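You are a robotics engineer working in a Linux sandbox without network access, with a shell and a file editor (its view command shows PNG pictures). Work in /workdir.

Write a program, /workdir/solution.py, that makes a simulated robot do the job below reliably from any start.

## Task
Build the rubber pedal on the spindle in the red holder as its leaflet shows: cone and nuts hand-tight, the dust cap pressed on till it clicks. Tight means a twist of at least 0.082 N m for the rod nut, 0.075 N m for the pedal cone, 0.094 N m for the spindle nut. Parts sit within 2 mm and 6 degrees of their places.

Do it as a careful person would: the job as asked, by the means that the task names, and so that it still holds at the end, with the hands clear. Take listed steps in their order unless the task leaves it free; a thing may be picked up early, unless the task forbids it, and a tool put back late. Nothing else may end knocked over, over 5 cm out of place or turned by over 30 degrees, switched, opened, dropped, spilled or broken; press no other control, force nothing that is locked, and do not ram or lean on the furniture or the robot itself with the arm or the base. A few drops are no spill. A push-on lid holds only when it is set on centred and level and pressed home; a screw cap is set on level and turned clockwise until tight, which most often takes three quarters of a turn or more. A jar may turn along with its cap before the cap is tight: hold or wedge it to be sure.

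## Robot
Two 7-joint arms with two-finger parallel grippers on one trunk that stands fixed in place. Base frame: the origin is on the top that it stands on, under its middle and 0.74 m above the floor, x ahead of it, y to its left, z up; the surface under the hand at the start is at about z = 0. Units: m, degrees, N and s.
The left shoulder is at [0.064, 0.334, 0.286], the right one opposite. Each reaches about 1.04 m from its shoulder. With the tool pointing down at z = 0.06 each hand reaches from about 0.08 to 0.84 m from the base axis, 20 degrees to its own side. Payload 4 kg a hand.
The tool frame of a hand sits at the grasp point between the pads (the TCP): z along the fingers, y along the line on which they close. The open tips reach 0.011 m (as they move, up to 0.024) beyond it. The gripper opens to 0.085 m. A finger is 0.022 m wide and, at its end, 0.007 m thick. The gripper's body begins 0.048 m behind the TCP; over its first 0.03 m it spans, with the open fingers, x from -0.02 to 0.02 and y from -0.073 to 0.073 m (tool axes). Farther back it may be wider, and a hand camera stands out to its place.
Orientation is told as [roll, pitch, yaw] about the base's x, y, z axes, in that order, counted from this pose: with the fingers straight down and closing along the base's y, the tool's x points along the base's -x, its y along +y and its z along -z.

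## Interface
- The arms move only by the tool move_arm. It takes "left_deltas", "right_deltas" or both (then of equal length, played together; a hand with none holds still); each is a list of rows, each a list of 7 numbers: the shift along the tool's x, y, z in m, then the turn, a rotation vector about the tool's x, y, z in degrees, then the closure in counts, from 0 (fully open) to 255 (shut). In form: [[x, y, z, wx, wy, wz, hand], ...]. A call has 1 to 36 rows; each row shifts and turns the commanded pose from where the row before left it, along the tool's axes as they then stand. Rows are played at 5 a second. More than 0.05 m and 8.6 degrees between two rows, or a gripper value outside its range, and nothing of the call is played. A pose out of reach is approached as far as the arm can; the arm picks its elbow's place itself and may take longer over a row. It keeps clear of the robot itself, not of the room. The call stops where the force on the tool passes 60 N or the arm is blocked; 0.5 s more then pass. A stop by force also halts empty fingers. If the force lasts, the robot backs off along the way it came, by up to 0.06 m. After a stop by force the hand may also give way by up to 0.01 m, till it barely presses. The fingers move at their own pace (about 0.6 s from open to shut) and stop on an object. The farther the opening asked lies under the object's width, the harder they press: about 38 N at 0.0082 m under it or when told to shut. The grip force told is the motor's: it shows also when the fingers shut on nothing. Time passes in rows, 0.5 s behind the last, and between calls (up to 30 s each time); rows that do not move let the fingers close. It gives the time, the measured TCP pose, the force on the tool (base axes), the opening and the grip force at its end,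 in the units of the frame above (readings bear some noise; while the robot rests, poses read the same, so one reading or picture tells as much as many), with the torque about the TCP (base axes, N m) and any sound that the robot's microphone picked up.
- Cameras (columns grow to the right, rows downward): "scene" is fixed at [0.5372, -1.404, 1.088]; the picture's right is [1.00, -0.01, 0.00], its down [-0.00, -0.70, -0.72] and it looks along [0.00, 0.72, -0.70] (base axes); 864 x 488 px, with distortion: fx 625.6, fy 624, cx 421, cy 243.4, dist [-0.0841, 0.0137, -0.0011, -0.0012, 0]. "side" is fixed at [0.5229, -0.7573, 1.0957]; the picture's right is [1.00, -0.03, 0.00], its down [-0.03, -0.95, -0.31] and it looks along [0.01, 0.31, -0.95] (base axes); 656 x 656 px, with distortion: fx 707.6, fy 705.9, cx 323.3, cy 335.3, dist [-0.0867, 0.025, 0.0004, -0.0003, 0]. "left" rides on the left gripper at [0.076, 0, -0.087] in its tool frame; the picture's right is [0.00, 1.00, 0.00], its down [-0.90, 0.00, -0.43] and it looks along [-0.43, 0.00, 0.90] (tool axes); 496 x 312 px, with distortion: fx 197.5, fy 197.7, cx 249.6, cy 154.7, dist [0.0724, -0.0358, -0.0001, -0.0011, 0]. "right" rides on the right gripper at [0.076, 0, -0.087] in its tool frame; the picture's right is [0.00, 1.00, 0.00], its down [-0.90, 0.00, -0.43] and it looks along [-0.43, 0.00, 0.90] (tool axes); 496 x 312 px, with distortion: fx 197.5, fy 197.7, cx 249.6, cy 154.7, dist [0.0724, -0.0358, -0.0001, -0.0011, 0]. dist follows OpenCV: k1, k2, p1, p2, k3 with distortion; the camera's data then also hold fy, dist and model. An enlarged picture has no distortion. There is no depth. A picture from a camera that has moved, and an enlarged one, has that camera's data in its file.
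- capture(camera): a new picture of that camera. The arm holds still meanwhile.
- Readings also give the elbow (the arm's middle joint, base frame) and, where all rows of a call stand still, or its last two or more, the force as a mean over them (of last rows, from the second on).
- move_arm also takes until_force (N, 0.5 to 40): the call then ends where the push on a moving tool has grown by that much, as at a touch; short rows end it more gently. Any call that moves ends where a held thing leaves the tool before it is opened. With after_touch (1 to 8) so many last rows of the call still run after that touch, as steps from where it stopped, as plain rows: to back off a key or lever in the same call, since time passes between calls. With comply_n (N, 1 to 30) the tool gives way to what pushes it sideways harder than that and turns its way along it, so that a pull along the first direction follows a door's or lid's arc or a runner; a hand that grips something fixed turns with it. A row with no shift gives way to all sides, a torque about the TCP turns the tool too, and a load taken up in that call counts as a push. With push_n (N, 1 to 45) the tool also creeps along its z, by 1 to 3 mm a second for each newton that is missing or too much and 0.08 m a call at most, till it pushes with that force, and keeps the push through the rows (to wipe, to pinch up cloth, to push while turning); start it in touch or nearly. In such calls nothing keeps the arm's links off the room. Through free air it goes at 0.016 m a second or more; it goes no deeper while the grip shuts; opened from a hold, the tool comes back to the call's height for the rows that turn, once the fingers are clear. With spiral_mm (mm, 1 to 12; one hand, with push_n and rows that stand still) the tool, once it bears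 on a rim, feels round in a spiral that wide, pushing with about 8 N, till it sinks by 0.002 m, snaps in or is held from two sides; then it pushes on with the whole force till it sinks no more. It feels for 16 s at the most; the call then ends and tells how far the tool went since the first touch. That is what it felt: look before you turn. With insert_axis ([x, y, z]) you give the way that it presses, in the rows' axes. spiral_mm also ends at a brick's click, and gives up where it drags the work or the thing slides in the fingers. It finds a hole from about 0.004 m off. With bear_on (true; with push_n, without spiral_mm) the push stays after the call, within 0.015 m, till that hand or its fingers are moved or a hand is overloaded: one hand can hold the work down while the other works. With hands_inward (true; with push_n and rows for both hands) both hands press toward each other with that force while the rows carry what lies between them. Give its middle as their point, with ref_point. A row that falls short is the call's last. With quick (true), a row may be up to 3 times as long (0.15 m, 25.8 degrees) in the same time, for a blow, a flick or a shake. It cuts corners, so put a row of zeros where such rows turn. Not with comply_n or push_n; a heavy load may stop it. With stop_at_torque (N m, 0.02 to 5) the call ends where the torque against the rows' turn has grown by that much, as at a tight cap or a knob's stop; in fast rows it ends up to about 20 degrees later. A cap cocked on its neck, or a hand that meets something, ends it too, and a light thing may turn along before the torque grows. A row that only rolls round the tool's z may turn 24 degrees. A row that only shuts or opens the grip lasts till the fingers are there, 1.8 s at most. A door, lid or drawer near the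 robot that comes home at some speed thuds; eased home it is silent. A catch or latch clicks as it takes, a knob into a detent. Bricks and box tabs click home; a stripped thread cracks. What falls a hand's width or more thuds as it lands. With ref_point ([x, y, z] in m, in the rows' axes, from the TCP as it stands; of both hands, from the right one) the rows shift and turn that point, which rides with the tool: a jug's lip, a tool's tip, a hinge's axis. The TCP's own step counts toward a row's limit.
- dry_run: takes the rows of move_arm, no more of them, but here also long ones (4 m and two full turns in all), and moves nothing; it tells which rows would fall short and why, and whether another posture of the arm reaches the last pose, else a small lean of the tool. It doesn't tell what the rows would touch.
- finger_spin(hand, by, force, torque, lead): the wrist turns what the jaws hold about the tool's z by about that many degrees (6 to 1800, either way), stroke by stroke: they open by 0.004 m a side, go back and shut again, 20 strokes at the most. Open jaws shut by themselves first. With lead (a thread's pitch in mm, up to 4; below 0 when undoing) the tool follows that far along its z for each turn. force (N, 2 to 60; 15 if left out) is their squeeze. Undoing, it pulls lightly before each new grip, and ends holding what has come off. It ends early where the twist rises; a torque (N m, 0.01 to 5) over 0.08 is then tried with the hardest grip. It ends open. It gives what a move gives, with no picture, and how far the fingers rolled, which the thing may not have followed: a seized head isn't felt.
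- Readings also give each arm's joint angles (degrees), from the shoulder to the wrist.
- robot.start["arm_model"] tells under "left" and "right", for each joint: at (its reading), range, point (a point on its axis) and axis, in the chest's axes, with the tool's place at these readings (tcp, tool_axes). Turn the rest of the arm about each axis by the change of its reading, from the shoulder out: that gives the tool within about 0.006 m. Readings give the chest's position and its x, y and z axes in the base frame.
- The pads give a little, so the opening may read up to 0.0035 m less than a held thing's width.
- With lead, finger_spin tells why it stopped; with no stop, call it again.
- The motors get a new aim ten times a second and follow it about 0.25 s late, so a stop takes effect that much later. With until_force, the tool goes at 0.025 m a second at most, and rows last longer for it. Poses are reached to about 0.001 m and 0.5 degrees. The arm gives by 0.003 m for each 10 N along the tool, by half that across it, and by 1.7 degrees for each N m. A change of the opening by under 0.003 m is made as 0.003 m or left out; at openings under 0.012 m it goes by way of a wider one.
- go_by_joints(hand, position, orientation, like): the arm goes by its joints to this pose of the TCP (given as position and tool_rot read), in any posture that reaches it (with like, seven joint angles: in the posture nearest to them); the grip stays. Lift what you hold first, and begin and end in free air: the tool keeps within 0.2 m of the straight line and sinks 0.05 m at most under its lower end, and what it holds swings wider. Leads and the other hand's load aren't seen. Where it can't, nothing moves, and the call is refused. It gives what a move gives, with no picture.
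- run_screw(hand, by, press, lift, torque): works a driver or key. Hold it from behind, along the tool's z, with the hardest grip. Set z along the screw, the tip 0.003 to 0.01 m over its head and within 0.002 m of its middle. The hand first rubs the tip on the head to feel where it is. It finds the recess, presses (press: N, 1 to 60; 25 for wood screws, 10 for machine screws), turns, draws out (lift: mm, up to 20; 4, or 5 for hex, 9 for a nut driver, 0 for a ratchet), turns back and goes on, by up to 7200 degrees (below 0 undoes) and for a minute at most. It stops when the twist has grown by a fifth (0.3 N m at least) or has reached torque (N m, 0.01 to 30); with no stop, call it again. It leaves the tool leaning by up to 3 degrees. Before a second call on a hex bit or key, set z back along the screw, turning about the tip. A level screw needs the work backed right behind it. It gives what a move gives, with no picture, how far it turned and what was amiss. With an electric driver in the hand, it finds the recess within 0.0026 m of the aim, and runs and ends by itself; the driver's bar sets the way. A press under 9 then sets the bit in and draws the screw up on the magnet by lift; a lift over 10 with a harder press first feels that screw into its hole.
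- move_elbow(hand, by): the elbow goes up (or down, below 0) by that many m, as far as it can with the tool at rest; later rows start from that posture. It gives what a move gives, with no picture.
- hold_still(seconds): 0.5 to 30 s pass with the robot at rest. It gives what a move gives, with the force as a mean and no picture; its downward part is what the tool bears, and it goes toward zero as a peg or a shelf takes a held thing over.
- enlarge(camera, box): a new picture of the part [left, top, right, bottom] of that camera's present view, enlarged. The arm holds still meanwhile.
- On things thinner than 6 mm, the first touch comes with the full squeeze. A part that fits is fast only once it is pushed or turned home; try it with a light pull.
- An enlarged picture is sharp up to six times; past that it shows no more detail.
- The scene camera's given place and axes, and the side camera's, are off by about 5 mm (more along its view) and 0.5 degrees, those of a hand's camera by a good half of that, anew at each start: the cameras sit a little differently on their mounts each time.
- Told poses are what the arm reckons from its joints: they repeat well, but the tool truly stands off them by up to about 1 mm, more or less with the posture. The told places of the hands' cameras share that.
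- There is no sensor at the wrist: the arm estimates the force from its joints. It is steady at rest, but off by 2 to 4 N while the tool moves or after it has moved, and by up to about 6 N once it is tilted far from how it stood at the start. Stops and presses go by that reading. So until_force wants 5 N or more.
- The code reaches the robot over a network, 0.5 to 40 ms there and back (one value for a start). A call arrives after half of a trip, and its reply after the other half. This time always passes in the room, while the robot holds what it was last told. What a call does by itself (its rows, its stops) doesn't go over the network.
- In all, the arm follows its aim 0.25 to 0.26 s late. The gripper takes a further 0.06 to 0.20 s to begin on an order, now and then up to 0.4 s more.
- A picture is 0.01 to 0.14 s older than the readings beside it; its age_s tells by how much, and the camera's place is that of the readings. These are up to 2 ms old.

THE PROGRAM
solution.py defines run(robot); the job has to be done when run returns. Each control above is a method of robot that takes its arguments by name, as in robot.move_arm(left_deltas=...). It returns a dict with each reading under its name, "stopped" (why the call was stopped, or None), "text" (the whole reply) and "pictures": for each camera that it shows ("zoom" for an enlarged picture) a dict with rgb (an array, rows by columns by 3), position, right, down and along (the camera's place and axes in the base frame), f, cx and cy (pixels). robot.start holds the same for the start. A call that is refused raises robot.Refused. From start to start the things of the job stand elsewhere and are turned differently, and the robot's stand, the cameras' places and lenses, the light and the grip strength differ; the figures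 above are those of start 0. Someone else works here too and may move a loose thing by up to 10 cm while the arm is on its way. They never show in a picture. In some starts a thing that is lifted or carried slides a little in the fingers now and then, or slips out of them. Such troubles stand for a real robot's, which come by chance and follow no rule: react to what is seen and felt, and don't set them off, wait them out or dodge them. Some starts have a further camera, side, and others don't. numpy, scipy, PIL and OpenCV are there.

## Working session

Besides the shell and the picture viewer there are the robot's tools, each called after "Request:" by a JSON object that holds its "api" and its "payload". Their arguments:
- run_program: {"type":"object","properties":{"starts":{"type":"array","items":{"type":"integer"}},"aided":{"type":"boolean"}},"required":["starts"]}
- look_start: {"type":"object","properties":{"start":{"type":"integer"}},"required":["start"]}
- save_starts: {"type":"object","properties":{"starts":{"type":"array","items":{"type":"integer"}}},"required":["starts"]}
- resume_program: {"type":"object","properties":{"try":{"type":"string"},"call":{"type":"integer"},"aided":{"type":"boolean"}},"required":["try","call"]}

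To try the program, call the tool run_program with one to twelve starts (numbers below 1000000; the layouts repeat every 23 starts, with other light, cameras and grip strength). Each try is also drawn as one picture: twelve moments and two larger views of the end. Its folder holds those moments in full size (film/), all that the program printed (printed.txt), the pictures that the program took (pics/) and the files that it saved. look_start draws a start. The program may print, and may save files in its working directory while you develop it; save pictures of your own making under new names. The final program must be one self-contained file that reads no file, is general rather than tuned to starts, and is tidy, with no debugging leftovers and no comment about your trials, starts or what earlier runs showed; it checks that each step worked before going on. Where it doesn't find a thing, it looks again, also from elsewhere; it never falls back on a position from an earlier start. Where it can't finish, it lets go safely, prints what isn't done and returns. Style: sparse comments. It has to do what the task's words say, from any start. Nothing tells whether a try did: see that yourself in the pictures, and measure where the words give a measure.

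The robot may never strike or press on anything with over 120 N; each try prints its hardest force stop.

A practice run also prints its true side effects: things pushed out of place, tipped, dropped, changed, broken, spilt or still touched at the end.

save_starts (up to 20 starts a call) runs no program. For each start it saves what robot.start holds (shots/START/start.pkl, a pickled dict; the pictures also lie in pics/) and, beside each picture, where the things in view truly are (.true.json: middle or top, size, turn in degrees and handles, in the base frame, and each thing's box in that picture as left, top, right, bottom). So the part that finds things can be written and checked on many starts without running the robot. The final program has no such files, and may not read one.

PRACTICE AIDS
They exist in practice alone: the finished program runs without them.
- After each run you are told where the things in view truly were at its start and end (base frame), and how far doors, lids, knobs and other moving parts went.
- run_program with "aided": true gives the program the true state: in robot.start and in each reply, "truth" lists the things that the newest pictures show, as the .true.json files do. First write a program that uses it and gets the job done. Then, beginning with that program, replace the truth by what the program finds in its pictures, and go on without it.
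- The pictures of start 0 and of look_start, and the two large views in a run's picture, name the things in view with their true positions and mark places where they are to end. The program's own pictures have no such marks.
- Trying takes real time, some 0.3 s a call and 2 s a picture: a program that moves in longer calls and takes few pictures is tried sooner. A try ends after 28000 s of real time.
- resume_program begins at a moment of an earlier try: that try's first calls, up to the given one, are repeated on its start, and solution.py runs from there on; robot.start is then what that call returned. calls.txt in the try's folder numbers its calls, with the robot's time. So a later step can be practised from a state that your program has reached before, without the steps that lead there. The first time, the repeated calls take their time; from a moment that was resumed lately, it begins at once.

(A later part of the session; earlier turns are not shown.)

```bash
cd /workdir && cat src/g_handling.py
```

```text
def grip_for(kind, heading, width, tilt=0., roll=0., room=np.inf):
    """The part's pose in the tool's frame, given the room under the part. Of a tilted pad only the lower corner reaches it."""
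    s, c, depth = np.sin(np.radians(tilt)), np.cos(np.radians(tilt)), min(kind.depth, kind.pinch + max(room, 0) - 0.4)
    if depth < 22 * s:
        x, back = depth / (2 * s) - 11, depth / (2 * c)
    else:
        x, back = 0., (depth - 11 * s) / c
    R = attitude([heading, tilt, roll])
    return Pose(kind.pinch * UP - R @ [x, 0, tip_reach(width) - back], R).inverse()


class Place:
    """Where a part goes: its seat, the height at which it meets its guide, and the guide's outline and pose."""

    def __init__(self, seat, entry, outline, guide):
        self.seat, self.entry, self.outline, self.guide = seat, entry, outline, guide


class Handler(Finder):
    """Picks parts up and brings them over their places."""

    def __init__(self, robot):
        super().__init__(robot)
        self.width = self.shown = 0.

    def sight(self, part):
        """Measures a loose part from above; returns the view if it is there."""
        kind = part.kind
        self.overlook(part.top, 185, without=[part])
        view = self.camera.look(part.pose(kind.hull), 12)
        turns = [a + b for a in (range(0, 360, 90) if kind is BLOCK else [0]) for b in steps(6 * bool(kind.period), 6)]
        outline = self.visible(kind.outline, part.pose, [part])
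        pose, share = spot(view, outline, part.pose, 8, [1, 1, 0.3, 0, 0, 3 * bool(kind.period)], turns)
        log('sight', kind.name, pose.p, pose.yaw, share, self.likeness(view, kind, pose), show=(view, outline, pose))
        if share > 0.38 and self.likeness(view, kind, pose) > 0.03:
            part.lay(pose)
            return view
        return None

    def seatings(self, kind, grip, width, seat):
        """The ways to hold the part at its seat: cost, the part's pose, and how far above it the hand must let go."""
        space, options = Space(self.hand, self.obstacles(), width + 6), []
        for yaw in np.arange(0, 360, kind.period or 15):
            pose = seat @ Pose([0, 0, 0], about_z(yaw))
            tool = pose @ grip.inverse()
            if not (self.hand.reaches(tool, 4) and self.hand.reaches(tool.moved((152 + 0.3 * kind.height - seat.p[2]) * UP), 4)):
                continue
            for above in (0, 2, 4, 6, 9, 12, 15, 18, 22, 26, 30, 35, 40, 45):
                room = space.clearance(tool.moved(above * UP))
                if room > 1.5:
                    twist = abs(self.hand.posture(tool)[2])
                    options.append((2 * above + 3 * max(0, 4 - room) + twist / 15 + max(0, twist - 120) / 3, pose, above))
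                    break
        return sorted(options, key=lambda o: o[0])

    def plan_grip(self, part, seat):
        """The best way to take the part: its pose in the tool's frame, and the width between the pads."""
        kind, options = part.kind, []
        rolls = steps(12 * (kind is OUTER_PLATE), 4)
        for (heading, width, awkward), tilt, roll in itertools.product(kind.holds, range(0, 70, 5), rolls):
            grip = grip_for(kind, heading, width, tilt, roll, (part.pose.p - self.holder.p)[2])
            tool = part.pose @ grip.inverse()
            if self.hand.reaches(tool, 3) and self.hand.reaches(tool.moved(30 * UP), 3):
                twist = abs(self.hand.posture(tool)[2])
                cost = tilt / 2 + 8 * abs(roll) + twist / 20 + max(0, twist - 130) / 3 + awkward
                options.append((cost, grip, width, tool, (heading * bool(kind.period), tilt, roll)))
        best, spaces, seated = (np.inf,), {}, {}
        for cost, grip, width, tool, key in sorted(options, key=lambda o: o[0]):
            if cost >= best[0]:
                break
            if key not in seated:
                seated[key] = min((o[0] for o in self.seatings(kind, grip, width, seat)), default=np.inf)
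            cost += seated[key]
            if cost < best[0]:
                space = spaces.setdefault(width, Space(self.hand, self.obstacles([part]), width + 11))
                room = min(space.clearance(tool), 2 * space.clearance(tool.moved(30 * UP)) - 4)
                blind = self.hidden(part.pose(kind.face[::3]), tool(self.camera.mount.p) + 18 * UP, [part]).mean()
                cost += 4 * max(0, 9 - room) + 15 * blind if room > 1 else np.inf
                best = min(best, (cost, grip, width, room), key=lambda o: o[0])
        if best[0] == np.inf:
            raise Trouble(f'the {kind.name} cannot be reached')
        log('grip', kind.name, best[0], angles_of((part.pose @ best[1].inverse()).R), best[2], 'room', best[3])
        return best[1:3]

    def fetch(self, part, seat):
        """Takes a loose part up, wherever it has got to."""
        for _ in range(5):
            if part.lost:
                self.find_again(part)
            above = self.sight(part)
            if above:
                return self.pick(part, seat, above)
            self.rejected.append((part.kind, part.pose))
            part.lost = True
        raise Trouble(f'the {part.kind.name} was not found again')

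    def pick(self, part, seat, above):
        hand, kind = self.hand, part.kind
        grip, width = self.plan_grip(part, seat)
        self.set_gap(width + 11)
        lift = (kind.height - kind.pinch + kind.depth + 10) * UP
        self.travel((part.pose @ grip.inverse()).moved(lift))
        view = self.camera.look(part.pose(kind.hull), 5)
        outline = self.visible(kind.outline, part.pose, [part])
        near, share = spot(view, outline, part.pose, 2, [1, 1, 0.3, 0, 0, 2 * bool(kind.period)])
        log('hover', near.p - part.pose.p, share, show=(view, outline, near))
        if share < 0.3:
            raise Trouble(f'the {kind.name} has been moved')
        start = Pose((near.p + part.pose.p) / 2, near.R)
        part.pose, share = fit_pose([above, view], outline, start, [1, 1, 1, 0, 0, 2 * bool(kind.period)])
        log('both', part.pose.p, part.pose.yaw, share)
        tool = part.pose @ grip.inverse()
        hand.settle(tool.moved(lift), tries=3)
        self.descend(tool)
        if part.top[2] < self.holder.p[2] + 6:
            hand.shift(-5 * UP, 0.5, until_force=6)
            log('touch', tool.inverse()(hand.pose.p), hand.force, self.space().lowest(hand.pose))
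            part.pose.p[2] += hand.pose.p[2] - tool.p[2]
        before = hand.pose
        hand.grip(max(width - 10, 0))
        log('gap', hand.gap, hand.squeeze, hand.force)
        self.width = width
        if not self.holding():
            raise Trouble(f'the {kind.name} was not gripped')
        self.held, self.grip = part, before.inverse() @ part.pose
        self.grip.p[1] -= self.grip(kind.pinch * UP)[1]
        self.check_grip(lifted=False)
        hand.shift((35 if kind is REFLECTOR else 14) * UP, 3)
        self.check_grip()

    def descend(self, tool):
        """Lowers the open fingers round a part."""
        for _ in range(2):
            if not self.hand.shift(tool.p - self.hand.pose.p, 3, until_force=8):
                break
        log('at', tool.inverse()(self.hand.pose.p))
        if np.linalg.norm(self.hand.pose.p - tool.p) > 2.4:
            raise Trouble('the fingers met something on their way down')

    def holding(self):
        return max(self.width - 4.5, 1.2) < self.hand.gap < self.width + 2.5

    def check_grip(self, lifted=True, pushed=False):
        """Measures how the part sits in the fingers, and returns the share of it that lies on edges.

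        Once lifted it may have slid along the pads; if pushed, it may have swung about them.
        """
        kind = self.held.kind
        if not self.holding():
            raise Trouble(f'the {kind.name} has slipped out')
        hull = (self.hand.pose @ self.grip)(kind.hull)
        view = self.camera.look(np.vstack([hull, hull - 8 * UP]), 6)
        tool, grip = view.told @ self.camera.told.inverse(), self.grip
        pose, pivot, axes = tool @ grip, kind.pinch * UP, tool.R
        shown = kind.outline if lifted and not pushed else self.visible(kind.outline, pose, [self.held])

        def outline(eye):
            model = shown(eye)
            x, y, z = np.abs(grip(model[:, :3]).T)
            return model[(y < self.hand.gap / 2 - 0.7) | (x > 12) | (z > tip_reach(self.hand.gap))]

        def refined(starts, shifts, spread):
            start, _ = search(view, outline, starts, shifts, 1.5)
            return fit_pose([view], outline, start, spread, pivot, (4, 3, 2.5, 2), axes)

        if lifted:
            before, long = pose, np.ptp(kind.hull, axis=0).max()
            pose, share = refined([before], np.zeros((1, 3)), [0.3, 0.3, 0.3, 0.5, 0.5, 1])
            swing, play = (16, 3) if long > 60 else (50 * pushed, 0.5)
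            slides = [(UP, 0, 0.03)] if pushed else [(UP, 0.3 * kind.height + 2, 0.15), (np.cross(axes[:, 1], UP), 0.3 * long, 0.25)]
            found = [(pose, share, 0.)]
            for (way, far, margin), yaw in itertools.product(slides if pushed or share < 0.85 * self.shown else [], steps(play, 1.5)):
                starts = [before.turned(angle * axes[:, 1] + yaw * UP, before(pivot)) for angle in steps(swing, 2)]
                found.append((*refined(starts, steps(far, 0.4)[:, None] * way, [0.4, 0.4, 0.5, play, play, play + 0.5]), margin))
            pose, share, _ = max(found, key=lambda f: f[1] - f[2])
        else:
            pose, share = refined([pose], lattice(steps(3.5, 0.25), steps(1, 0.25), [0]) @ axes.T, [0.6, 0.6, 0.02, 0.5, 0.3, 1])
            self.shown = max(share, 0.6)
        self.grip = tool.inverse() @ pose
        log('held', self.grip(pivot) - grip(pivot), Rotation.from_matrix(self.grip.R @ grip.R.T).as_rotvec(degrees=True), share, self.hand.gap, '| true', true_offset(self, pose), show=(view, outline, pose))
        return share

    def bring(self, place):
        """Holds the part just over its guide and notes its seat. Returns how far above the seat to let go."""
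        part, kind = self.held, self.held.kind
        options = self.seatings(kind, self.grip, self.width, place.seat)
        if not options:
            raise Trouble(f'the {kind.name} cannot be set on as it is held')
        _, part.seat, above = options[0]
        log('seat', angles_of((part.seat @ self.grip.inverse()).R), above)
        points = place.guide(place.outline(300 * UP)[:, :3])
        self.travel(self.lookout((part.seat @ self.grip.inverse()).R, points))
        view = self.camera.look(points, 5)
        seen, share = spot(view, place.outline, place.guide, 2.5, [1, 1, 0.3, 0, 0, 2 * (kind in (OUTER_PLATE, REFLECTOR))])
        log('target', seen.p - place.guide.p, wrap(seen.yaw - place.guide.yaw), share, show=(view, place.outline, seen))
        if share > 0.4:
            part.seat = seen @ place.guide.inverse() @ part.seat
        self.travel(self.tool_at(place.entry + 6 + 0.3 * kind.height))
        self.check_grip()
        return above

    def tool_at(self, z, aside=(0, 0, 0)):
        """The tool's pose with the held part at the height z over its seat's place."""
        seat = self.held.seat
        return seat.moved((self.holder.p[2] + z - seat.p[2]) * UP + aside) @ self.grip.inverse()

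    def lookout(self, R, points):
        """A pose of the tool from which the camera sees the points past the load, as steeply as may be."""
        space, middle = self.space(), points.mean(0)
        load = self.grip(self.held.kind.hull)
        blind = self.camera.pixel(Pose([0, 0, 0]), np.vstack([load, finger_points(self.hand.gap)]))
        heading = angles_of(R)[0]
        for out, aside, up in sorted(lattice(range(-100, 130, 10), (0, -25, 25, -50, 50), range(125, 290, 15)),
                                     key=lambda o: np.hypot(o[0], o[1]) + o[2] / 4):
            eye = middle + about_z(heading) @ [out, aside, up]
            tool = Pose(eye - R @ self.camera.mount.p, R)
            uv = self.camera.pixel(tool, points[::4])
            if self.sees(tool, points[::4], 0.04) and np.linalg.norm(uv[:, None] - blind, axis=2).min() > 10:
                if self.hand.reaches(tool, 2) and space.clearance(tool) > 15 and space.lowest(tool) > 105:
                    return tool
        raise Trouble('the pedal cannot be seen past the part')

    def height(self):
        return (self.hand.pose @ self.grip).p[2] - self.holder.p[2]

    def sink(self, z, step=1., force=8):
        """Lowers the held part to the height z; tells whether it got there."""
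        for _ in range(4):
            before = self.height()
            stopped = self.hand.shift((z - before) * UP, step, until_force=force)
            log('sink', z, '->', (self.hand.pose @ self.grip).p - self.holder.p, self.hand.force, stopped)
            if not self.holding():
                raise Trouble(f'the {self.held.kind.name} has slipped out')
            if not stopped or before - self.height() < 2 or self.height() < z + 1.5:
                break
        return self.height() < z + 1.8

    def line_up(self, z, aside=(0, 0, 0), **options):
        """Settles the held part at the height z over its seat, and again if it has shifted in the fingers meanwhile."""
        for _ in range(3):
            before = self.grip
            self.hand.settle(self.tool_at(z, aside), before.p, **options)
            self.check_grip()
            if np.linalg.norm(self.grip.p - before.p) < 0.7:
                return

    def enter(self, z, depth):
        """Threads the part on at the height z, feeling round a little if it stands on the guide's end."""
        hand = self.hand
        self.line_up(z + 5)
        log('settled', (hand.pose @ self.grip).p - self.held.seat.p)
        start, angles = hand.aim, hand.angles
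        for offset in ((0, 0), (1.5, 0), (-1.5, 0), (0, 1.5), (0, -1.5), (3, 0), (-3, 0)):
            if any(offset):
                hand.play(hand.rows(start + about_z(angles[0]) @ [*offset, 0], angles, 3) + hand.rest(1))
            if self.sink(z - depth) or self.height() < z - 3:
                return
        raise Trouble(f'the {self.held.kind.name} does not go on')

    def let_go(self):
        self.hand.grip(self.width + 6)
        self.held.pose, self.held = self.hand.pose @ self.grip, None
        self.rise()

    def put_back(self):
        """Sets the held part down where it was taken."""
        tool = self.held.pose @ self.grip.inverse()
        self.travel(tool.moved(35 * UP))
        self.hand.shift(tool.p - self.hand.pose.p, 2, until_force=8)
        self.let_go()
```

```bash
cd /workdir && cat src/h_building.py src/i_run.py
```

```text
THREAD_STARTS = {ROD_NUT: 116., CONE: 117.5, SPINDLE_NUT: 135.8}
TIGHT = {ROD_NUT: 0.082, CONE: 0.075, SPINDLE_NUT: 0.094}


class Builder(Handler):
    """Takes the leaflet's steps, and checks each one."""

    def __init__(self, robot):
        super().__init__(robot)
        self.done = 0

    def fitted(self, kind):
        return [part.pose for part in self.parts if part.kind is kind and part.fitted]

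    def on_spindle(self, z):
        return Place(self.holder.moved(z * UP), SPINDLE_TOP, SPINDLE, self.holder)

    def on_rod(self, side, z):
        plate, out = self.fitted(INNER_PLATE)[0], self.holder.R @ about_z(side)
        rod = max((plate([x, 0, 0]) for x in (-ROD, ROD)), key=lambda foot: foot @ out[:, 0])
        return Place(Pose([*rod[:2], self.holder.p[2] + z], out), 38 + ROD_TOP, ROD_END, Pose(rod, out))

    def in_slot(self, side):
        block = max(self.fitted(BLOCK), key=lambda pose: pose.p @ toward(self.holder.yaw + side))
        return Place(block @ Pose([8.2, 0, 15]), 107, block_top_outline, block)

    def over_rods(self):
        plate = self.fitted(INNER_PLATE)[0]
        return Place(plate.moved(69 * UP), SPINDLE_TOP, rods_outline, plate)

    def steps(self):
        """Each step: the kind of part, what gives its place, what sets it on there, and what takes it home."""
        sides = (0, 180)
        return [(SEAL, lambda: self.on_spindle(30), self.slide_on, self.tamp),
                (RACE, lambda: self.on_spindle(34), self.slide_on, self.tamp),
                (INNER_PLATE, lambda: self.on_spindle(38), self.slide_on, self.tamp),
                (BARREL, lambda: self.on_spindle(41), self.slide_on, self.tamp),
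                *((BLOCK, lambda side=side: self.on_rod(side, 41), self.slide_on, self.tamp) for side in sides),
                *((REFLECTOR, lambda side=side: self.in_slot(side), self.slot_in, self.tamp) for side in sides),
                (OUTER_PLATE, self.over_rods, self.lay_on, self.tamp),
                *((ROD_NUT, lambda side=side: self.on_rod(side, 110), self.start_thread, self.screw_down) for side in sides),
                (CUP, lambda: self.on_spindle(107), self.slide_on, self.tamp),
                (RACE, lambda: self.on_spindle(112.7), self.slide_on, self.tamp),
                (CONE, lambda: self.on_spindle(114.7), self.start_thread, self.screw_down),
                (WASHER, lambda: self.on_spindle(128.2), self.slide_on, self.tamp),
                (SPINDLE_NUT, lambda: self.on_spindle(130.2), self.start_thread, self.screw_down),
                (CAP, lambda: self.on_spindle(112), self.cover, self.snap_on)]

    def release_at(self, z, above):
        """Lowers the part down its guide and lets it go above the height z; if it catches on the way, it is worked in."""
        hand, part = self.hand, self.held
        if self.height() > z + above + 8:
            self.sink(z + above + 4, 3)
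        if not self.sink(z + above - 2 * (above == 0)) and self.height() > z + above + 1.8:
            middle = hand.aim - 2 * UP
            hand.play([row for a in range(0, 721, 45) for row in hand.rows(middle + 1.3 * toward(a), hand.angles, 5)]
                      + hand.rows(middle, hand.angles, 5), until_force=12)
            self.sink(z + above - 2 * (above == 0))
        part.fitted = True
        self.let_go()
        part.pose = part.seat.moved((self.holder.p[2] + z - part.seat.p[2]) * UP)

    def slide_on(self, place):
        above, z = self.bring(place), (place.seat.p - self.holder.p)[2]
        self.enter(place.entry, min(6, place.entry - z - above))
        self.release_at(z, above)

    def slot_in(self, place):
        """The reflector comes down clear of the slot's back, is drawn in against it, and so passes behind the lips."""
        hand, (out, side, _) = self.hand, place.guide.R.T
        for offset in (0, 0, 0.7, -0.7, 1.3, -1.3):
            above = self.bring(place)
            self.line_up(110.5, 0.6 * out + offset * side, slack=place.guide.R * [0.6, 0.25, 1.2], tries=10)
            log('settled', place.guide.R.T @ ((hand.pose @ self.grip).p - self.held.seat.p))
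            if self.sink(105.3, force=6):
                hand.shift(-1.6 * out, 1)
                if self.sink(100, force=6) and self.check_grip(pushed=True) > 0.35:
                    log('foot', place.guide.inverse()((hand.pose @ self.grip).p), (hand.pose @ self.grip).lean)
                    if place.guide.inverse()((hand.pose @ self.grip).p)[0] < 11.5:
                        hand.shift(out - 3 * UP, 1)
                        return self.release_at(56, above)
            hand.shift((114 - self.height()) * UP, 3)
            self.check_grip(pushed=True)
        raise Trouble('the reflector does not go in')

    def lay_on(self, place):
        above = self.bring(place)
        self.enter(place.entry, 11)
        self.enter(38 + ROD_TOP, 6)
        self.release_at(107, above)

    def start_thread(self, place):
        start = THREAD_STARTS[self.held.kind]
        self.bring(place)
        self.enter(place.entry, min(6, place.entry - start + 1))
        self.release_at(start, 0)

    def cover(self, place):
        self.bring(place)
        self.hand.heard = ''
        self.enter(place.entry, 16)
        self.enter(118, 5)
        self.release_at(113, 0)

    def press(self, part, gap, force):
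        """Pushes on the part's face with the fingertips, this far apart, until it is at its seat or bears the force."""
        hand, face = self.hand, (part.kind.face[0, 2] + tip_reach(gap)) * UP
        self.set_gap(gap)
        space, ahead = Space(hand, self.obstacles([part]), gap), bearing(part.pose.p - hand.shoulder)
        tool = max((Pose(part.pose.p + face, attitude([ahead + side, 0, 0])) for side in sorted(steps(90, 15), key=abs)),
                   key=lambda tool: space.clearance(tool, 4))
        if space.clearance(tool.moved(10 * UP)) < 0.5:
            raise Trouble(f'the {part.kind.name} cannot be pressed home')
        self.travel(tool.moved(10 * UP))
        hand.shift(-(13 + (part.pose.p - part.seat.p)[2] + 0.3 * force) * UP, 1, until_force=force)
        log('press', hand.force, hand.pose.p - tool.p, hand.heard)
        self.rise()

    def tamp(self, part):
        if part.pose.p[2] > part.seat.p[2] + 1:
            self.press(part, 0 if part.kind is REFLECTOR else 11, 12)

    def snap_on(self, part):
        for force in (22, 38, None):
            if 'snap' in self.hand.heard or 'click' in self.hand.heard:
                return
            if force:
                self.press(part, 0, force)
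        raise Trouble('the dust cap did not click')

    def straddle(self, part):
        """Sets the upright hand round two flats of the part, with room to roll clockwise. Returns their width."""
        hand, kind, ahead = self.hand, part.kind, bearing(part.pose.p - self.hand.shoulder)
        heading, width, _ = min(kind.holds, key=lambda hold: 9 * hold[2] + abs(wrap(part.pose.yaw + hold[0] - ahead - 45)))
        tool = part.pose @ grip_for(kind, heading, width).inverse()
        self.set_gap(width + 8)
        self.travel(tool.moved(17 * UP))
        hand.settle(tool.moved(14 * UP))
        self.descend(tool)
        return width

    def run_down(self, part):
        """Spins the part down its thread, of 1 mm a turn, until it is snug."""
        hand, turns = self.hand, (part.pose.p - part.seat.p)[2]
        self.straddle(part)
        start, angles, rolled = hand.aim, hand.angles, 0.
        while rolled < 360 * (turns + 4):
            reply = hand.read(self.robot.finger_spin(hand=hand.side, by=720, lead=1., torque=0.05))
            hand.sync()
            log('spin', reply['fingers rolled'], reply['strokes'], reply['stopped'], hand.pose.p - start, hand.angles - angles, hand.gap)
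            rolled += max(reply['fingers rolled'], 90)
            if reply['stopped']:
                break
            hand.play(hand.rows(start - min(rolled / 360, turns) * UP, angles, 3) + hand.rest(1))
        self.rise()

    def tighten(self, part, twist):
        """Rolls the hardest grip slowly clockwise; tells whether the part took that twist."""
        hand, width = self.hand, self.straddle(part)
        hand.grip(0)
        gap, angles = hand.gap, hand.angles
        rows = [row for i in range(1, 37) for row in hand.rows(hand.aim, angles - [2.5 * i, 0, 0], 1)]
        stopped = abs(gap - width) < 1.5 and hand.play(rows, stop_at_torque=twist)
        log('tighten', twist, stopped, hand.angles - angles, 'gap', gap, hand.gap, hand.squeeze, hand.force)
        took = 'torque' in str(stopped) and abs(hand.gap - width) < 2
        hand.grip(width + 8)
        self.rise()
        return took

    def screw_down(self, part):
        self.run_down(part)
        for spare in (1.7, 1.7, 1.45, 1.25):
            self.inspect(part)
            if self.tighten(part, spare * TIGHT[part.kind]):
                return
        raise Trouble(f'the {part.kind.name} does not come tight')

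    def locate(self, part):
        """Measures a part on the pedal, from above and aslant. One that is not there is lost."""
        kind, seat = part.kind, part.seat
        outline = self.visible(rods_outline if kind is INNER_PLATE else kind.outline, seat, [part])
        turning, found = 3 * bool(kind.period), []
        self.set_gap(85)
        for aslant in ((0, -95, 0), (-60, -60, 0), (60, -60, 0)):
            views = []
            for aside in (vec(0, 0, 0), vec(*aslant)):
                self.overlook(seat.p * [1, 1, 0] + 150 * UP, 130, self.holder.yaw + 45 + aslant[0], self.holder.R @ aside, self.parts)
                views.append(self.camera.look(np.vstack([seat(kind.hull), seat([0, 0, kind.height + 12])]), 6))
            pose, _ = spot(views[0], outline, seat, 3, [1, 1, 0, 0, 0, turning], steps(30 if kind.period == 60 else 2 * turning, 6))
            pose, _ = search(views[1], outline, [pose], lattice([0], [0], np.arange(-3, 14, 0.4)), 1.5)
            pose, share = fit_pose(views, outline, pose, [1, 1, 2, 0, 0, turning])
            off = pose.p - seat.p
            log('inspect', kind.name, off, wrap(pose.yaw - seat.yaw), share, show=(views[0], outline, pose))
            log('inspect2', show=(views[1], outline, pose))
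            log('likeness', max(self.likeness(view, kind, pose) for view in views))
            if share > 0.42 and np.linalg.norm(off[:2]) < 3.5 and max(self.likeness(view, kind, pose) for view in views) > 0.17:
                if off[2] < 3:
                    part.pose = Pose([*pose.p[:2], seat.p[2]], pose.R)
                    return
                found.append(pose)
        if found:
            part.pose = found[-1]
        else:
            part.lost, part.fitted = True, False

    def inspect(self, part):
        self.locate(part)
        if part.lost or part.pose.p[2] > part.seat.p[2] + 1:
            raise Trouble(f'the {part.kind.name} is not at its seat')

    def take_step(self, kind, place, set_on, take_home):
        part = min((part for part in self.parts if part.kind is kind and not part.fitted),
                   key=lambda part: np.linalg.norm(part.pose.p - self.hand.shoulder))
        for tries_left in range(5, -1, -1):
            try:
                self.untwist()
                if part.fitted:
                    self.locate(part)
                if not part.fitted:
                    if not self.held:
                        self.fetch(part, place.seat)
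                    set_on(place)
                take_home(part)
                return self.inspect(part)
            except (Trouble, self.robot.Refused) as trouble:
                log('TROUBLE', self.done, str(trouble)[:110], loud=True, scene=self)
                if not tries_left:
                    raise
                self.recover()

    def recover(self):
        """Notes where a part has left the fingers, and gets the hand clear."""
        hand, part = self.hand, self.held
        hand.wait()
        hand.sync()
        if part and not self.holding():
            part.pose, self.held = hand.pose @ self.grip, None
            part.fitted = bool(part.seat) and np.linalg.norm((part.pose.p - part.seat.p)[:2]) < 10
            part.lost = not part.fitted
        if not self.held:
            hand.grip(hand.gap + 6)
        self.rise()

    def prepare(self):
        self.park_left_hand()
        self.find_holder()
        self.calibrate()
        self.take_stock()

    def build(self):
        for kind, place, set_on, take_home in self.steps()[self.done:]:
            log('=== STEP', self.done, kind.name, step=self)
            self.take_step(kind, place(), set_on, take_home)
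            self.done += 1

    def withdraw(self):
        """Empties the hand and takes it clear of the work."""
        self.recover()
        if self.held:
            self.put_back()
        self.set_gap(85)
        inward = -toward(bearing(self.hand.pose.p - self.hand.shoulder))
        self.hand.move(self.space().raised(self.hand.pose.moved(40 * inward), 260.))


def run(robot):
    builder = Builder(robot)
    try:
        builder.prepare()
        builder.build()
        print('The pedal is built.')
    except (Trouble, robot.Refused) as trouble:
        print(f'Stopped: {trouble}. Not done:', ', '.join(step[0].name for step in builder.steps()[builder.done:]))
    with contextlib.suppress(Trouble, robot.Refused):
        builder.withdraw()
```

```bash
cd /workdir && ls runs | tail -32; for d in runs/030_*; do echo "== $d"; grep -E "TROUBLE|GAVE UP|CRASH" $d/log.txt | cut -c1-140 | head -5; done; cat tmp/st.py; cat tmp/sub.py; cat py lg.sh
```

```text
026_start10
026_start11
026_start12
026_start2
026_start3
026_start4
026_start5
026_start6
026_start7
026_start8
026_start9
027_start1
028_start1
029_start1
030_start10
030_start12
030_start13
030_start14
030_start15
030_start16
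030_start17
030_start18
030_start19
030_start2
030_start5
030_start6
031_start0
031_start11
031_start12
031_start16
031_start3
031_start5
== runs/030_start10
[434] TROUBLE 10 a move was stopped: stopped in row 10 (right hand): the held thing left the tool; the commanded pose is now th
[452] TROUBLE 10 a move was stopped: stopped in row 19 (right hand): the arm was blocked (hand on something outside); the comma
[485] TROUBLE 10 the rod nut is not at its seat
[553] TROUBLE 10 the rod nut is not at its seat
[677] TROUBLE 10 the rod nut was not found again
== runs/030_start12
== runs/030_start13
[377] TROUBLE 9 the rod nut has been moved
== runs/030_start14
[372] TROUBLE 8 a pose is out of reach
[382] TROUBLE 8 a pose is out of reach
[392] TROUBLE 8 a pose is out of reach
[402] TROUBLE 8 a pose is out of reach
[412] TROUBLE 8 a pose is out of reach
== runs/030_start15
[379] TROUBLE 9 a move was stopped: stopped in row 4 (right hand): the held thing left the tool; the commanded pose is now the
[656] TROUBLE 9 the rod nut was not found again
[1088] TROUBLE 9 the rod nut was not found again
[1519] TROUBLE 9 the rod nut was not found again
[1944] TROUBLE 9 the rod nut was not found again
== runs/030_start16
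== runs/030_start17
== runs/030_start18
[93] TROUBLE 0 a move was stopped: stopped in row 30 (right hand): the held thing left the tool; the commanded pose is now th
[767] TROUBLE 16 the dust cap does not go on
== runs/030_start19
[250] TROUBLE 5 a move was stopped: stopped in row 8 (right hand): the held thing left the tool; the commanded pose is now the
== runs/030_start2
[426] TROUBLE 10 the rod nut has been moved
[514] TROUBLE 11 the race cup cannot be reached
[520] TROUBLE 11 the race cup cannot be reached
[526] TROUBLE 11 the race cup cannot be reached
[532] TROUBLE 11 the race cup cannot be reached
== runs/030_start5
[630] TROUBLE 14 a move was stopped: stopped in row 10 (right hand): the held thing left the tool; the commanded pose is now th
[664] TROUBLE 14 the brass washer was not gripped
[678] TROUBLE 14 the brass washer was not gripped
[690] TROUBLE 14 the brass washer was not gripped
[704] TROUBLE 14 the brass washer was not gripped
== runs/030_start6
# offline job from a saved state
from tmp.sv import *
import os,types
os.makedirs('/tmp/scratch',exist_ok=True); _c=os.getcwd(); os.chdir('/tmp/scratch'); exec(open('/workdir/exp/dev.py').read(),G); os.chdir(_c)
G['log']=lambda *a,**k:print(*[round(x,2) if isinstance(x,float) else x for x in a])
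def job_at(path):
    s=pickle.load(open('/workdir/runs/'+path,'rb')); r=types.SimpleNamespace(start=s['start'])
    j=G['restore'](Builder,r,path); j.hand.pose=Pose(j.hand.aim,attitude(j.hand.angles)); return j
def sub(f,a,b,n=1):
    f='/workdir/'+f; s=open(f).read(); assert s.count(a)==n,(f,a,s.count(a)); open(f,'w').write(s.replace(a,b))
#!/bin/bash
PYTHONPATH=/workdir:$PYTHONPATH exec python3 "$@"
#!/bin/bash
# lg.sh RUN [grep-pattern]
grep -v "inspect2\|SAVED" runs/$1*/log.txt | grep -E "${2:-.}" | cut -c1-${W:-170}
```

```bash
cd /workdir && cat exp/e16.py; cat tmp/t48.py; cat tmp/t49.py; cat tmp/t33.py; cat vw.py
```

```text
def run(robot):
    import traceback,random
    robot=Counted(robot); job=Builder(robot); hand=job.hand
    rng=random.Random(int(1e5*robot.start['right_position'][0]))
    try:
        LABEL[0]='pano'; job.prepare(); save(job,0)
        # the hand from the side
        job.travel(Pose([480,-560,250],attitude([-90,0,0])))
        for gap in (85,36,10):
            hand.grip(gap); c=robot.start['pictures']['scene']; d=np.c_[c['right'],c['down'],c['along']].T@(hand.pose([0,0,-50])-1000*np.array(c['position']))
            u=d[:2]/d[2]*c['f']+[c['cx'],c['cy']]; h=100/d[2]*c['f']
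            v=View(robot.enlarge(camera='scene',box=[float(x) for x in (u[0]-h,u[1]-h,u[0]+h,u[1]+h)])['pictures']['zoom'],Pose([0,0,0]))
            pickle.dump((v.rgb,v.f,v.centre,pk(v.camera),pk(hand.pose),hand.gap),open(f'side_{gap}.pkl','wb'))
        # flip and unflip
        job.travel(Pose(hand.shoulder+[420,0,110],attitude([0,0,0]))); log('q',hand.joints)
        hand.read(robot.go_by_joints(hand='right',position=(hand.pose.p/1000).tolist(),orientation=[0,0,180],like=[-165,-20,-165,70,0,90,0])); hand.sync(); log('flipped',hand.joints,hand.pose.p,hand.angles)
        job.travel(Pose([600,-400,220],attitude([-20,0,0]))); log('q',hand.joints)
        job.untwist(); log('unflipped',hand.joints,hand.pose.p,hand.angles)
        def truth_of(part,near):
            job.travel(job.space().raised(Pose(hand.shoulder+[330,0,110],attitude([0,0,0])),300)); hand.wait(); hand.wait()
            c=robot.start['pictures']['scene']; CALLS[0]+=1
            T=robot.r.enlarge(camera='scene',box=[0,0,*map(float,c['rgb'].shape[1::-1])])['truth']
            others=[p.pose.p for p in job.parts if p.kind is part.kind and p is not part and not p.lost]
            T=[t for t in T if TRUE.get(t['name']) is part.kind and all(np.linalg.norm(1000*np.array(t['centre'])[:2]-o[:2])>12 for o in others)]
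            return min(T,key=lambda t:np.linalg.norm(1000*np.array(t['centre'])[:2]-near[:2])) if T else None
        for kind in (REFLECTOR,BARREL,BLOCK,ROD_NUT,CONE,CAP,CUP,SPINDLE_NUT,WASHER,REFLECTOR,BLOCK,INNER_PLATE,RACE,OUTER_PLATE):
            part=[p for p in job.parts if p.kind is kind and not getattr(p,'used',0)][0]; part.used=1; LABEL[0]=kind.name
            try:
                job.untwist(); job.fetch(part,job.holder.moved(120*UP))
                rows=np.array(job.obstacles()); spots=job.holder(np.c_[lattice(range(-200,200,10),range(-200,100,10)),np.full(1200,3.)])
                room=distances(spots,rows).min(0)-0.3*np.maximum(0,np.linalg.norm(spots-hand.shoulder*[1,1,0],axis=1)-600); spot_=spots[room.argmax()]
                way=toward(rng.uniform(0,360)); speed=rng.choice((11,22)); z=rng.choice((105,105,150))
                tool=Pose(spot_*[1,1,0]+z*UP-(5*speed+10)*way,(hand.pose@job.grip).R)@job.grip.inverse()
                job.travel(tool); r=hand.rows(hand.aim+5*speed*way,hand.angles,speed+.1); hand.count=closure(job.width+14); r+=hand.rows(hand.aim+4*speed*way,hand.angles,speed+.1)
                hand.play(r); job.held=None; hand.grip(job.width+14); job.rise(); part.lost=True
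                t=truth_of(part,spot_); log('DROP',kind.name,'speed',speed*5,'z',z,'->',t and (np.round(1000*np.array(t['centre'])-spot_*[1,1,0]),'tilt',t['tilt'],'yaw',t['yaw']),loud=False)
                if t:
                    p=1000*np.array(t['centre']); job.scenery[len(job.scenery)]=solids(Pose(p*[1,1,0]),(0,0,0,0,max(kind.height/2,14) if t['tilt']>20 else 20,0,28 if t['tilt']>20 else kind.height))
                    if 20<t['tilt'] or kind in(WASHER,OUTER_PLATE):
                        job.set_gap(85); LABEL[0]='lying '+kind.name; job.overlook(p+30*UP,170); job.camera.look(p,45)
            except (Trouble,robot.Refused) as e:
                log('TROUBLE',kind.name,e); job.recover()
                if job.held: job.put_back()
        LABEL[0]='after'; job.survey(); save(job,'end')
    except Exception as e: log('CRASH',traceback.format_exc()); print('CRASH',repr(e)[:100])
    finally: dump(truth=robot.truth,holder=pk(job.holder))
from tmp.st import *
from vw import drawn
FALLEN=G['FALLEN']; ims=[];lab=[]
for s in (0,3,5,11,12,16):
    j=job_at(f'031_start{s}/state_0.pkl'); V=views(G,f'031_start{s}')
    for i,v in enumerate(V):
        if v.label.startswith('lying'):
            best=None
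            for sh in FALLEN:
                if sh.name!=v.label[6:]: continue
                c=v.on_level(v.size/2,j.holder.p[2]+5)*[1,1,0]+j.holder.p[2]*UP
                p,sc=v.matches(sh.outline(0),Pose(c),(30,30),0.5,np.arange(0,sh.period,2))[0]
                p,share=spot(v,sh.outline,p,3,[1,1,0.3,0,0,3])
                if not best or share>best[0]: best=(share,sh,p)
            if best:
                share,sh,p=best; print(s,i,sh.name,sh.height,'share %.2f'%share,'tone',np.median(v.tones(p(sh.face)),0)-j.green,'like %.2f'%j.likeness(v,sh,p))
                ims.append(drawn(dict(rgb=v.rgb,model=v.project(p(sh.outline(0)[:,:3])))))
sheet([ims[k] for k in (1,5,10,14,6,11)],3,scale=0.85)
from tmp.st import *
data=[]
for s,i in ((0,34),(5,34),(12,34),(16,33)):
    j=job_at(f'031_start{s}/state_0.pkl'); data.append((j,views(G,f'031_start{s}')[i]))
for w,z in ((5.5,15),(6,15),(6.5,15),(7,15),(7.5,15),(6.5,13),(6.5,16.5)):
    m=oblong(33,w,z); out=[]
    for j,v in data:
        c=v.on_level(v.size/2,j.holder.p[2]+5)*[1,1,0]+j.holder.p[2]*UP
        p,sc=v.matches(m,Pose(c),(30,30),1.,np.arange(0,180,3))[0]
        p,share=spot(v,lambda e:m,p,8,[1,1,0.3,0,0,3],steps(6,6)); out.append(f'{sc:.2f}/{share:.2f} {p.p[:2].round(1)}')
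    print(w,z,out)
# plan all grips of a layout offline, from the state after the survey
from tmp.st import *
import sys
def plan_all(path):
    j=job_at(path); out=[]; L=[]
    G['log']=lambda *a,**k:L.append(a)
    for i,(kind,place,*_) in enumerate(j.steps()):
        pl=place(); part=min((p for p in j.parts if p.kind is kind and not p.fitted),key=lambda p:np.linalg.norm(p.pose.p-j.hand.shoulder))
        t=time.time()
        try:
            g,w=j.plan_grip(part,pl.seat); a=L[-1]; _,pose,above=j.seatings(kind,g,w,pl.seat)[0]
            if a[3][1]>31 or a[6]<3.5 or abs(a[3][2])>1 or a[2]>60: out.append(f'{kind.name}@{part.pose.p[:2].round()} c{a[2]:.0f} {a[3].round()} w{w:.0f} room {a[6]:.1f} above {above} {time.time()-t:.0f}s')
        except Trouble as e: out.append(f'!!! {e} {part.pose.p.round()} {part.pose.yaw:.0f}'); pose=pl.seat
        part.pose,part.fitted=pose,True
    return out
if __name__=='__main__':
  for f in sorted(glob.glob(sys.argv[1])): print(f.split('/')[1],*plan_all(f[5:]),sep='\n    ')
import pickle,sys,cv2,numpy as np,glob
def load(run):
    V=pickle.load(open((glob.glob(f'/workdir/runs/{run}/views.pkl') or glob.glob(f'/workdir/runs/{run}*/views.pkl'))[0],'rb'))
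    for v in V:
        if 'jpg' in v: v['rgb']=cv2.imdecode(v['jpg'],1)
    return V
def sheet(ims,cols,out='/workdir/tmp/m1.png',scale=1.0,labels=None):
    ims=[cv2.resize(i,None,fx=scale,fy=scale,interpolation=cv2.INTER_AREA if scale<1 else cv2.INTER_CUBIC) for i in ims]
    h=max(i.shape[0] for i in ims); w=max(i.shape[1] for i in ims)
    M=np.zeros(((len(ims)+cols-1)//cols*h,cols*w,3),np.uint8)
    for k,i in enumerate(ims):
        i=np.ascontiguousarray(i if i.ndim==3 else np.dstack([i]*3))
        if labels: cv2.putText(i,str(labels[k]),(3,13),0,0.45,(255,255,0),1,cv2.LINE_AA)
        M[(k//cols)*h:(k//cols)*h+i.shape[0],(k%cols)*w:(k%cols)*w+i.shape[1]]=i
    cv2.imwrite(out,M[...,::-1])
def drawn(v,gamma=0.8):
    im=np.ascontiguousarray(((v['rgb']/255.)**gamma*255).astype(np.uint8))
    for u in v.get('model',[]):
        if np.abs(u).max()<2000: cv2.circle(im,(int(u[0]*16),int(u[1]*16)),10,(0,255,255),-1,cv2.LINE_AA,4)
    return im
if __name__=='__main__':
    V=load(sys.argv[1])
    if len(sys.argv)==2: print([(i,v['label']) for i,v in enumerate(V)])
    else:
        idx=[i for i in eval(sys.argv[2]) if i<len(V)]; sheet([drawn(V[i]) for i in idx],int(sys.argv[3]),scale=float(sys.argv[4]) if len(sys.argv)>4 else 1,labels=[f"{i} {V[i]['label']}" for i in idx],out=sys.argv[5] if len(sys.argv)>5 else '/workdir/tmp/m1.png')
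```

```bash
cd /workdir && grep -h "DROP" runs/031_*/log.txt | sed 's/^\[[0-9]*\] //' | sort | cut -c1-150; grep -h TROUBLE runs/031_*/log.txt | cut -c1-120; for s in 18 19 5 15; do grep -B3 -A6 -m1 "TROUBLE" runs/030_start$s/log.txt | cut -c1-170; echo; done
```

```text
DROP ball race speed 110 z 105 -> (array([-723., -780., -738.]), 'tilt', 180, 'yaw', -80.0)
DROP ball race speed 55 z 105 -> (array([-1., -2.,  2.]), 'tilt', 0, 'yaw', -43.0)
DROP ball race speed 55 z 105 -> (array([18., -1.,  2.]), 'tilt', 0, 'yaw', 105.0)
DROP barrel speed 110 z 105 -> (array([54.,  5.,  9.]), 'tilt', 90, 'yaw', -86.0)
DROP barrel speed 110 z 105 -> (array([54., 44.,  9.]), 'tilt', 90, 'yaw', -50.0)
DROP barrel speed 110 z 150 -> (array([-17., -27.,   9.]), 'tilt', 90, 'yaw', -23.0)
DROP barrel speed 55 z 150 -> (array([  7., -26.,   9.]), 'tilt', 90, 'yaw', -158.0)
DROP brass washer speed 110 z 105 -> (array([ 5., -1.,  1.]), 'tilt', 180, 'yaw', 40.0)
DROP brass washer speed 110 z 105 -> (array([-0., -6.,  1.]), 'tilt', 180, 'yaw', 32.0)
DROP brass washer speed 110 z 105 -> (array([-1.,  5.,  1.]), 'tilt', 180, 'yaw', 56.0)
DROP brass washer speed 110 z 105 -> (array([-14.,   8.,   1.]), 'tilt', 0, 'yaw', -37.0)
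DROP brass washer speed 55 z 105 -> (array([-0., -2.,  1.]), 'tilt', 0, 'yaw', -46.0)
DROP brass washer speed 55 z 150 -> (array([-2., 60.,  1.]), 'tilt', 180, 'yaw', 145.0)
DROP cone speed 110 z 105 -> (array([-12.,  49.,   9.]), 'tilt', 90, 'yaw', 13.0)
DROP cone speed 110 z 150 -> (array([-5.,  6.,  7.]), 'tilt', 0, 'yaw', -116.0)
DROP cone speed 55 z 105 -> (array([0., 0., 7.]), 'tilt', 0, 'yaw', 134.0)
DROP cone speed 55 z 105 -> (array([1., 6., 7.]), 'tilt', 0, 'yaw', -59.0)
DROP cone speed 55 z 150 -> (array([-27.,  12.,   7.]), 'tilt', 180, 'yaw', -117.0)
DROP dust cap speed 110 z 105 -> None
DROP dust cap speed 110 z 105 -> None
DROP dust cap speed 55 z 105 -> None
DROP dust cap speed 55 z 150 -> None
DROP inner plate speed 110 z 150 -> (array([-1., -3., 43.]), 'tilt', 0, 'yaw', -55.0)
DROP inner plate speed 55 z 105 -> (array([ 361.,  277., -732.]), 'tilt', 98, 'yaw', 114.0)
DROP inner plate speed 55 z 105 -> (array([-1., -2., 43.]), 'tilt', 0, 'yaw', 174.0)
DROP outer plate speed 55 z 105 -> (array([ -1., -22.,   2.]), 'tilt', 0, 'yaw', -48.0)
DROP outer plate speed 55 z 105 -> (array([-1., -2.,  2.]), 'tilt', 0, 'yaw', -47.0)
DROP outer plate speed 55 z 150 -> (array([-0., -0.,  2.]), 'tilt', 0, 'yaw', -23.0)
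DROP outer plate speed 55 z 150 -> (array([-4., -8.,  2.]), 'tilt', 180, 'yaw', -60.0)
DROP outer plate speed 55 z 150 -> (array([0., 1., 2.]), 'tilt', 0, 'yaw', -46.0)
DROP race cup speed 110 z 105 -> (array([ -5., -10.,   5.]), 'tilt', 0, 'yaw', -161.0)
DROP race cup speed 110 z 105 -> (array([-13., -16.,   5.]), 'tilt', 0, 'yaw', 139.0)
DROP race cup speed 110 z 105 -> (array([17., -5.,  5.]), 'tilt', 0, 'yaw', -69.0)
DROP race cup speed 110 z 150 -> (array([-18., -21.,   5.]), 'tilt', 0, 'yaw', -109.0)
DROP race cup speed 110 z 150 -> (array([14.,  0.,  5.]), 'tilt', 0, 'yaw', -48.0)
DROP reflector speed 110 z 105 -> (array([ 11., -32.,   2.]), 'tilt', 90, 'yaw', 166.0)
DROP reflector speed 110 z 105 -> (array([ 502., -429., -738.]), 'tilt', 90, 'yaw', -78.0)
DROP reflector speed 110 z 105 -> (array([-30.,  14.,   2.]), 'tilt', 90, 'yaw', 18.0)
DROP reflector speed 110 z 150 -> (array([ -11.,   21., -733.]), 'tilt', 90, 'yaw', -49.0)
DROP reflector speed 110 z 150 -> (array([15.,  6.,  7.]), 'tilt', 90, 'yaw', -46.0)
DROP reflector speed 55 z 105 -> (array([-17.,  14.,   2.]), 'tilt', 90, 'yaw', 15.0)
DROP reflector speed 55 z 105 -> (array([-7., -1., 26.]), 'tilt', 2, 'yaw', -46.0)
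DROP reflector speed 55 z 105 -> (array([-9., 24.,  2.]), 'tilt', 90, 'yaw', -162.0)
DROP reflector speed 55 z 105 -> (array([33., 14.,  7.]), 'tilt', 90, 'yaw', -62.0)
DROP reflector speed 55 z 150 -> (array([ 76., -29.,   7.]), 'tilt', 90, 'yaw', -62.0)
DROP reflector speed 55 z 150 -> (array([19., 18.,  7.]), 'tilt', 90, 'yaw', -43.0)
DROP rod nut speed 110 z 105 -> (array([ 4., -2.,  4.]), 'tilt', 0, 'yaw', 19.0)
DROP rod nut speed 110 z 105 -> (array([-5.,  5.,  4.]), 'tilt', 0, 'yaw', 141.0)
DROP rod nut speed 110 z 105 -> (array([10.,  3.,  4.]), 'tilt', 0, 'yaw', 62.0)
DROP rod nut speed 110 z 105 -> (array([11., -4.,  4.]), 'tilt', 0, 'yaw', 120.0)
DROP rod nut speed 55 z 105 -> (array([-4., -3.,  4.]), 'tilt', 0, 'yaw', 12.0)
DROP rod nut speed 55 z 105 -> (array([3., 3., 4.]), 'tilt', 0, 'yaw', 157.0)
DROP spindle nut speed 110 z 105 -> (array([10., 28.,  4.]), 'tilt', 0, 'yaw', -163.0)
DROP spindle nut speed 110 z 150 -> (array([-6., -3.,  4.]), 'tilt', 0, 'yaw', 38.0)
DROP spindle nut speed 110 z 150 -> (array([-6., 19.,  4.]), 'tilt', 0, 'yaw', -173.0)
DROP spindle nut speed 55 z 105 -> (array([-1.,  6.,  4.]), 'tilt', 0, 'yaw', 11.0)
DROP spindle nut speed 55 z 150 -> (array([-115.,  119.,    4.]), 'tilt', 180, 'yaw', 52.0)
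DROP tread block speed 110 z 105 -> (array([ 1., -9., 33.]), 'tilt', 0, 'yaw', -57.0)
DROP tread block speed 110 z 105 -> (array([ 11., -10.,  33.]), 'tilt', 0, 'yaw', -37.0)
DROP tread block speed 110 z 105 -> (array([-11., -11.,  33.]), 'tilt', 0, 'yaw', -160.0)
DROP tread block speed 110 z 105 -> (array([-45.,  10.,  13.]), 'tilt', 90, 'yaw', 85.0)
DROP tread block speed 110 z 105 -> (array([48.,  2., 13.]), 'tilt', 90, 'yaw', 82.0)
DROP tread block speed 110 z 150 -> (array([-12.,   2.,  33.]), 'tilt', 0, 'yaw', 137.0)
DROP tread block speed 55 z 105 -> (array([ -69.,   81., -727.]), 'tilt', 90, 'yaw', 2.0)
DROP tread block speed 55 z 105 -> (array([-1113.,  1171.,  -727.]), 'tilt', 90, 'yaw', 126.0)
DROP tread block speed 55 z 150 -> (array([ 2., -0., 33.]), 'tilt', 0, 'yaw', 73.0)
DROP tread block speed 55 z 150 -> (array([-8., -1., 33.]), 'tilt', 0, 'yaw', -22.0)
[161] TROUBLE tread block a place cannot be looked at
[309] TROUBLE reflector a pose is out of reach
[372] TROUBLE ball race a pose is out of reach
[112] TROUBLE reflector a place cannot be looked at
[132] TROUBLE barrel a pose is out of reach
[161] TROUBLE tread block a place cannot be looked at
[248] TROUBLE race cup a move was stopped: stopped in row 35 (right hand): the held thing left the tool; the commanded p
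[378] TROUBLE inner plate a pose is out of reach
[407] TROUBLE ball race a pose is out of reach
[187] TROUBLE cone the cone cannot be reached
[310] TROUBLE tread block there is no free way for the hand
[338] TROUBLE inner plate a place cannot be looked at
[363] TROUBLE ball race a place cannot be looked at
[112] TROUBLE reflector a place cannot be looked at
[130] TROUBLE barrel a move was stopped: stopped in row 11 (right hand): the held thing left the tool; the commanded pos
[212] TROUBLE dust cap a pose is out of reach
[317] TROUBLE tread block a pose is out of reach
[216] TROUBLE dust cap a move was stopped: stopped in row 19 (right hand): the held thing left the tool; the commanded p
[255] TROUBLE spindle nut a pose is out of reach
[343] TROUBLE inner plate a pose is out of reach
[92] seat [-45.17  24.75   0.2 ] 0
[93] HEARD thud
[93] STOPPED move_arm stopped in row 30 (right hand): the held thing left the tool; the commanded pose is now the measured one
[93] TROUBLE 0 a move was stopped: stopped in row 30 (right hand): the held thing left the tool; the commanded pose is now th
[94]   WORLD dust seal [ 750. -284.   13.] holder [39.7 89.4 14.5] yaw -147.00 tilt 86
[120] found dust seal [ 782.57 -281.49   -1.55] 3.23 0.84
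[122] sight dust seal [ 781.85 -280.9    -1.64] 3.23 0.89 0.95 #32
[122] grip dust seal 27.63 [-41.77  25.    -0.  ] 24 room 9.00
[126] hover [-0.06  0.3  -0.12] 0.80 #33
[126] both [ 781.85 -280.89   -1.65] 3.23 0.70

[249] seat [135.04   5.4   -0.47] 0
[250] HEARD thud
[250] STOPPED move_arm stopped in row 8 (right hand): the held thing left the tool; the commanded pose is now the measured one
[250] TROUBLE 5 a move was stopped: stopped in row 8 (right hand): the held thing left the tool; the commanded pose is now the
[276] found tread block [594.85 -56.46  -0.3 ] -60.69 0.83
[278] sight tread block [594.21 -56.89  -0.28] -60.50 0.56 0.90 #77
[278] grip tread block 16.43 [119.5   0.    0. ] 24 room 6.86
[281] hover [0.6  0.77 0.08] 0.73 #78
[281] both [594.85 -56.49  -0.73] -60.69 0.65
[283] at [0.33 0.01 0.42]

[629] seat [-0.08 -0.52 -0.38] 0
[630] HEARD thud
[630] STOPPED move_arm stopped in row 10 (right hand): the held thing left the tool; the commanded pose is now the measured one
[630] TROUBLE 14 a move was stopped: stopped in row 10 (right hand): the held thing left the tool; the commanded pose is now th
[631]   WORLD brass washer [ 531. -243.    1.] holder [-142.6  -37.8    1.2] yaw -68.00 tilt 0
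[656] found brass washer [ 532.   -242.65   -0.21] -0.10 0.92
[658] sight brass washer [ 531.49 -242.35   -0.28] -0.10 1.00 0.98 #167
[658] grip brass washer 5.47 [14.9 -0.  -0. ] 17.40 room 25.00
[661] hover [-0.01  0.38 -0.11] 0.89 #168
[661] both [ 531.35 -242.02   -0.63] -0.10 0.74

[378] target [ 0.39  0.43 -0.01] 0.00 0.66 #113
[379] HEARD thud
[379] STOPPED move_arm stopped in row 4 (right hand): the held thing left the tool; the commanded pose is now the measured one
[379] TROUBLE 9 a move was stopped: stopped in row 4 (right hand): the held thing left the tool; the commanded pose is now the
[380]   WORLD rod nut [ 584. -415.    9.] holder [ -32.4 -120.5   10. ] yaw -141.00 tilt 2
[405] found rod nut [ 530.33 -441.19   -1.02] 9.85 0.44
[407] sight rod nut [ 529.37 -446.38   -1.02] 3.67 0.11 0.63 #117
[429] found rod nut [ 530.08 -443.99   -1.02] 23.17 0.45
[431] sight rod nut [ 531.29 -444.38   -1.02] 29.17 0.11 0.60 #121
[503] found rod nut [ 532.11 -443.19   -1.02] -30.09 0.52
```

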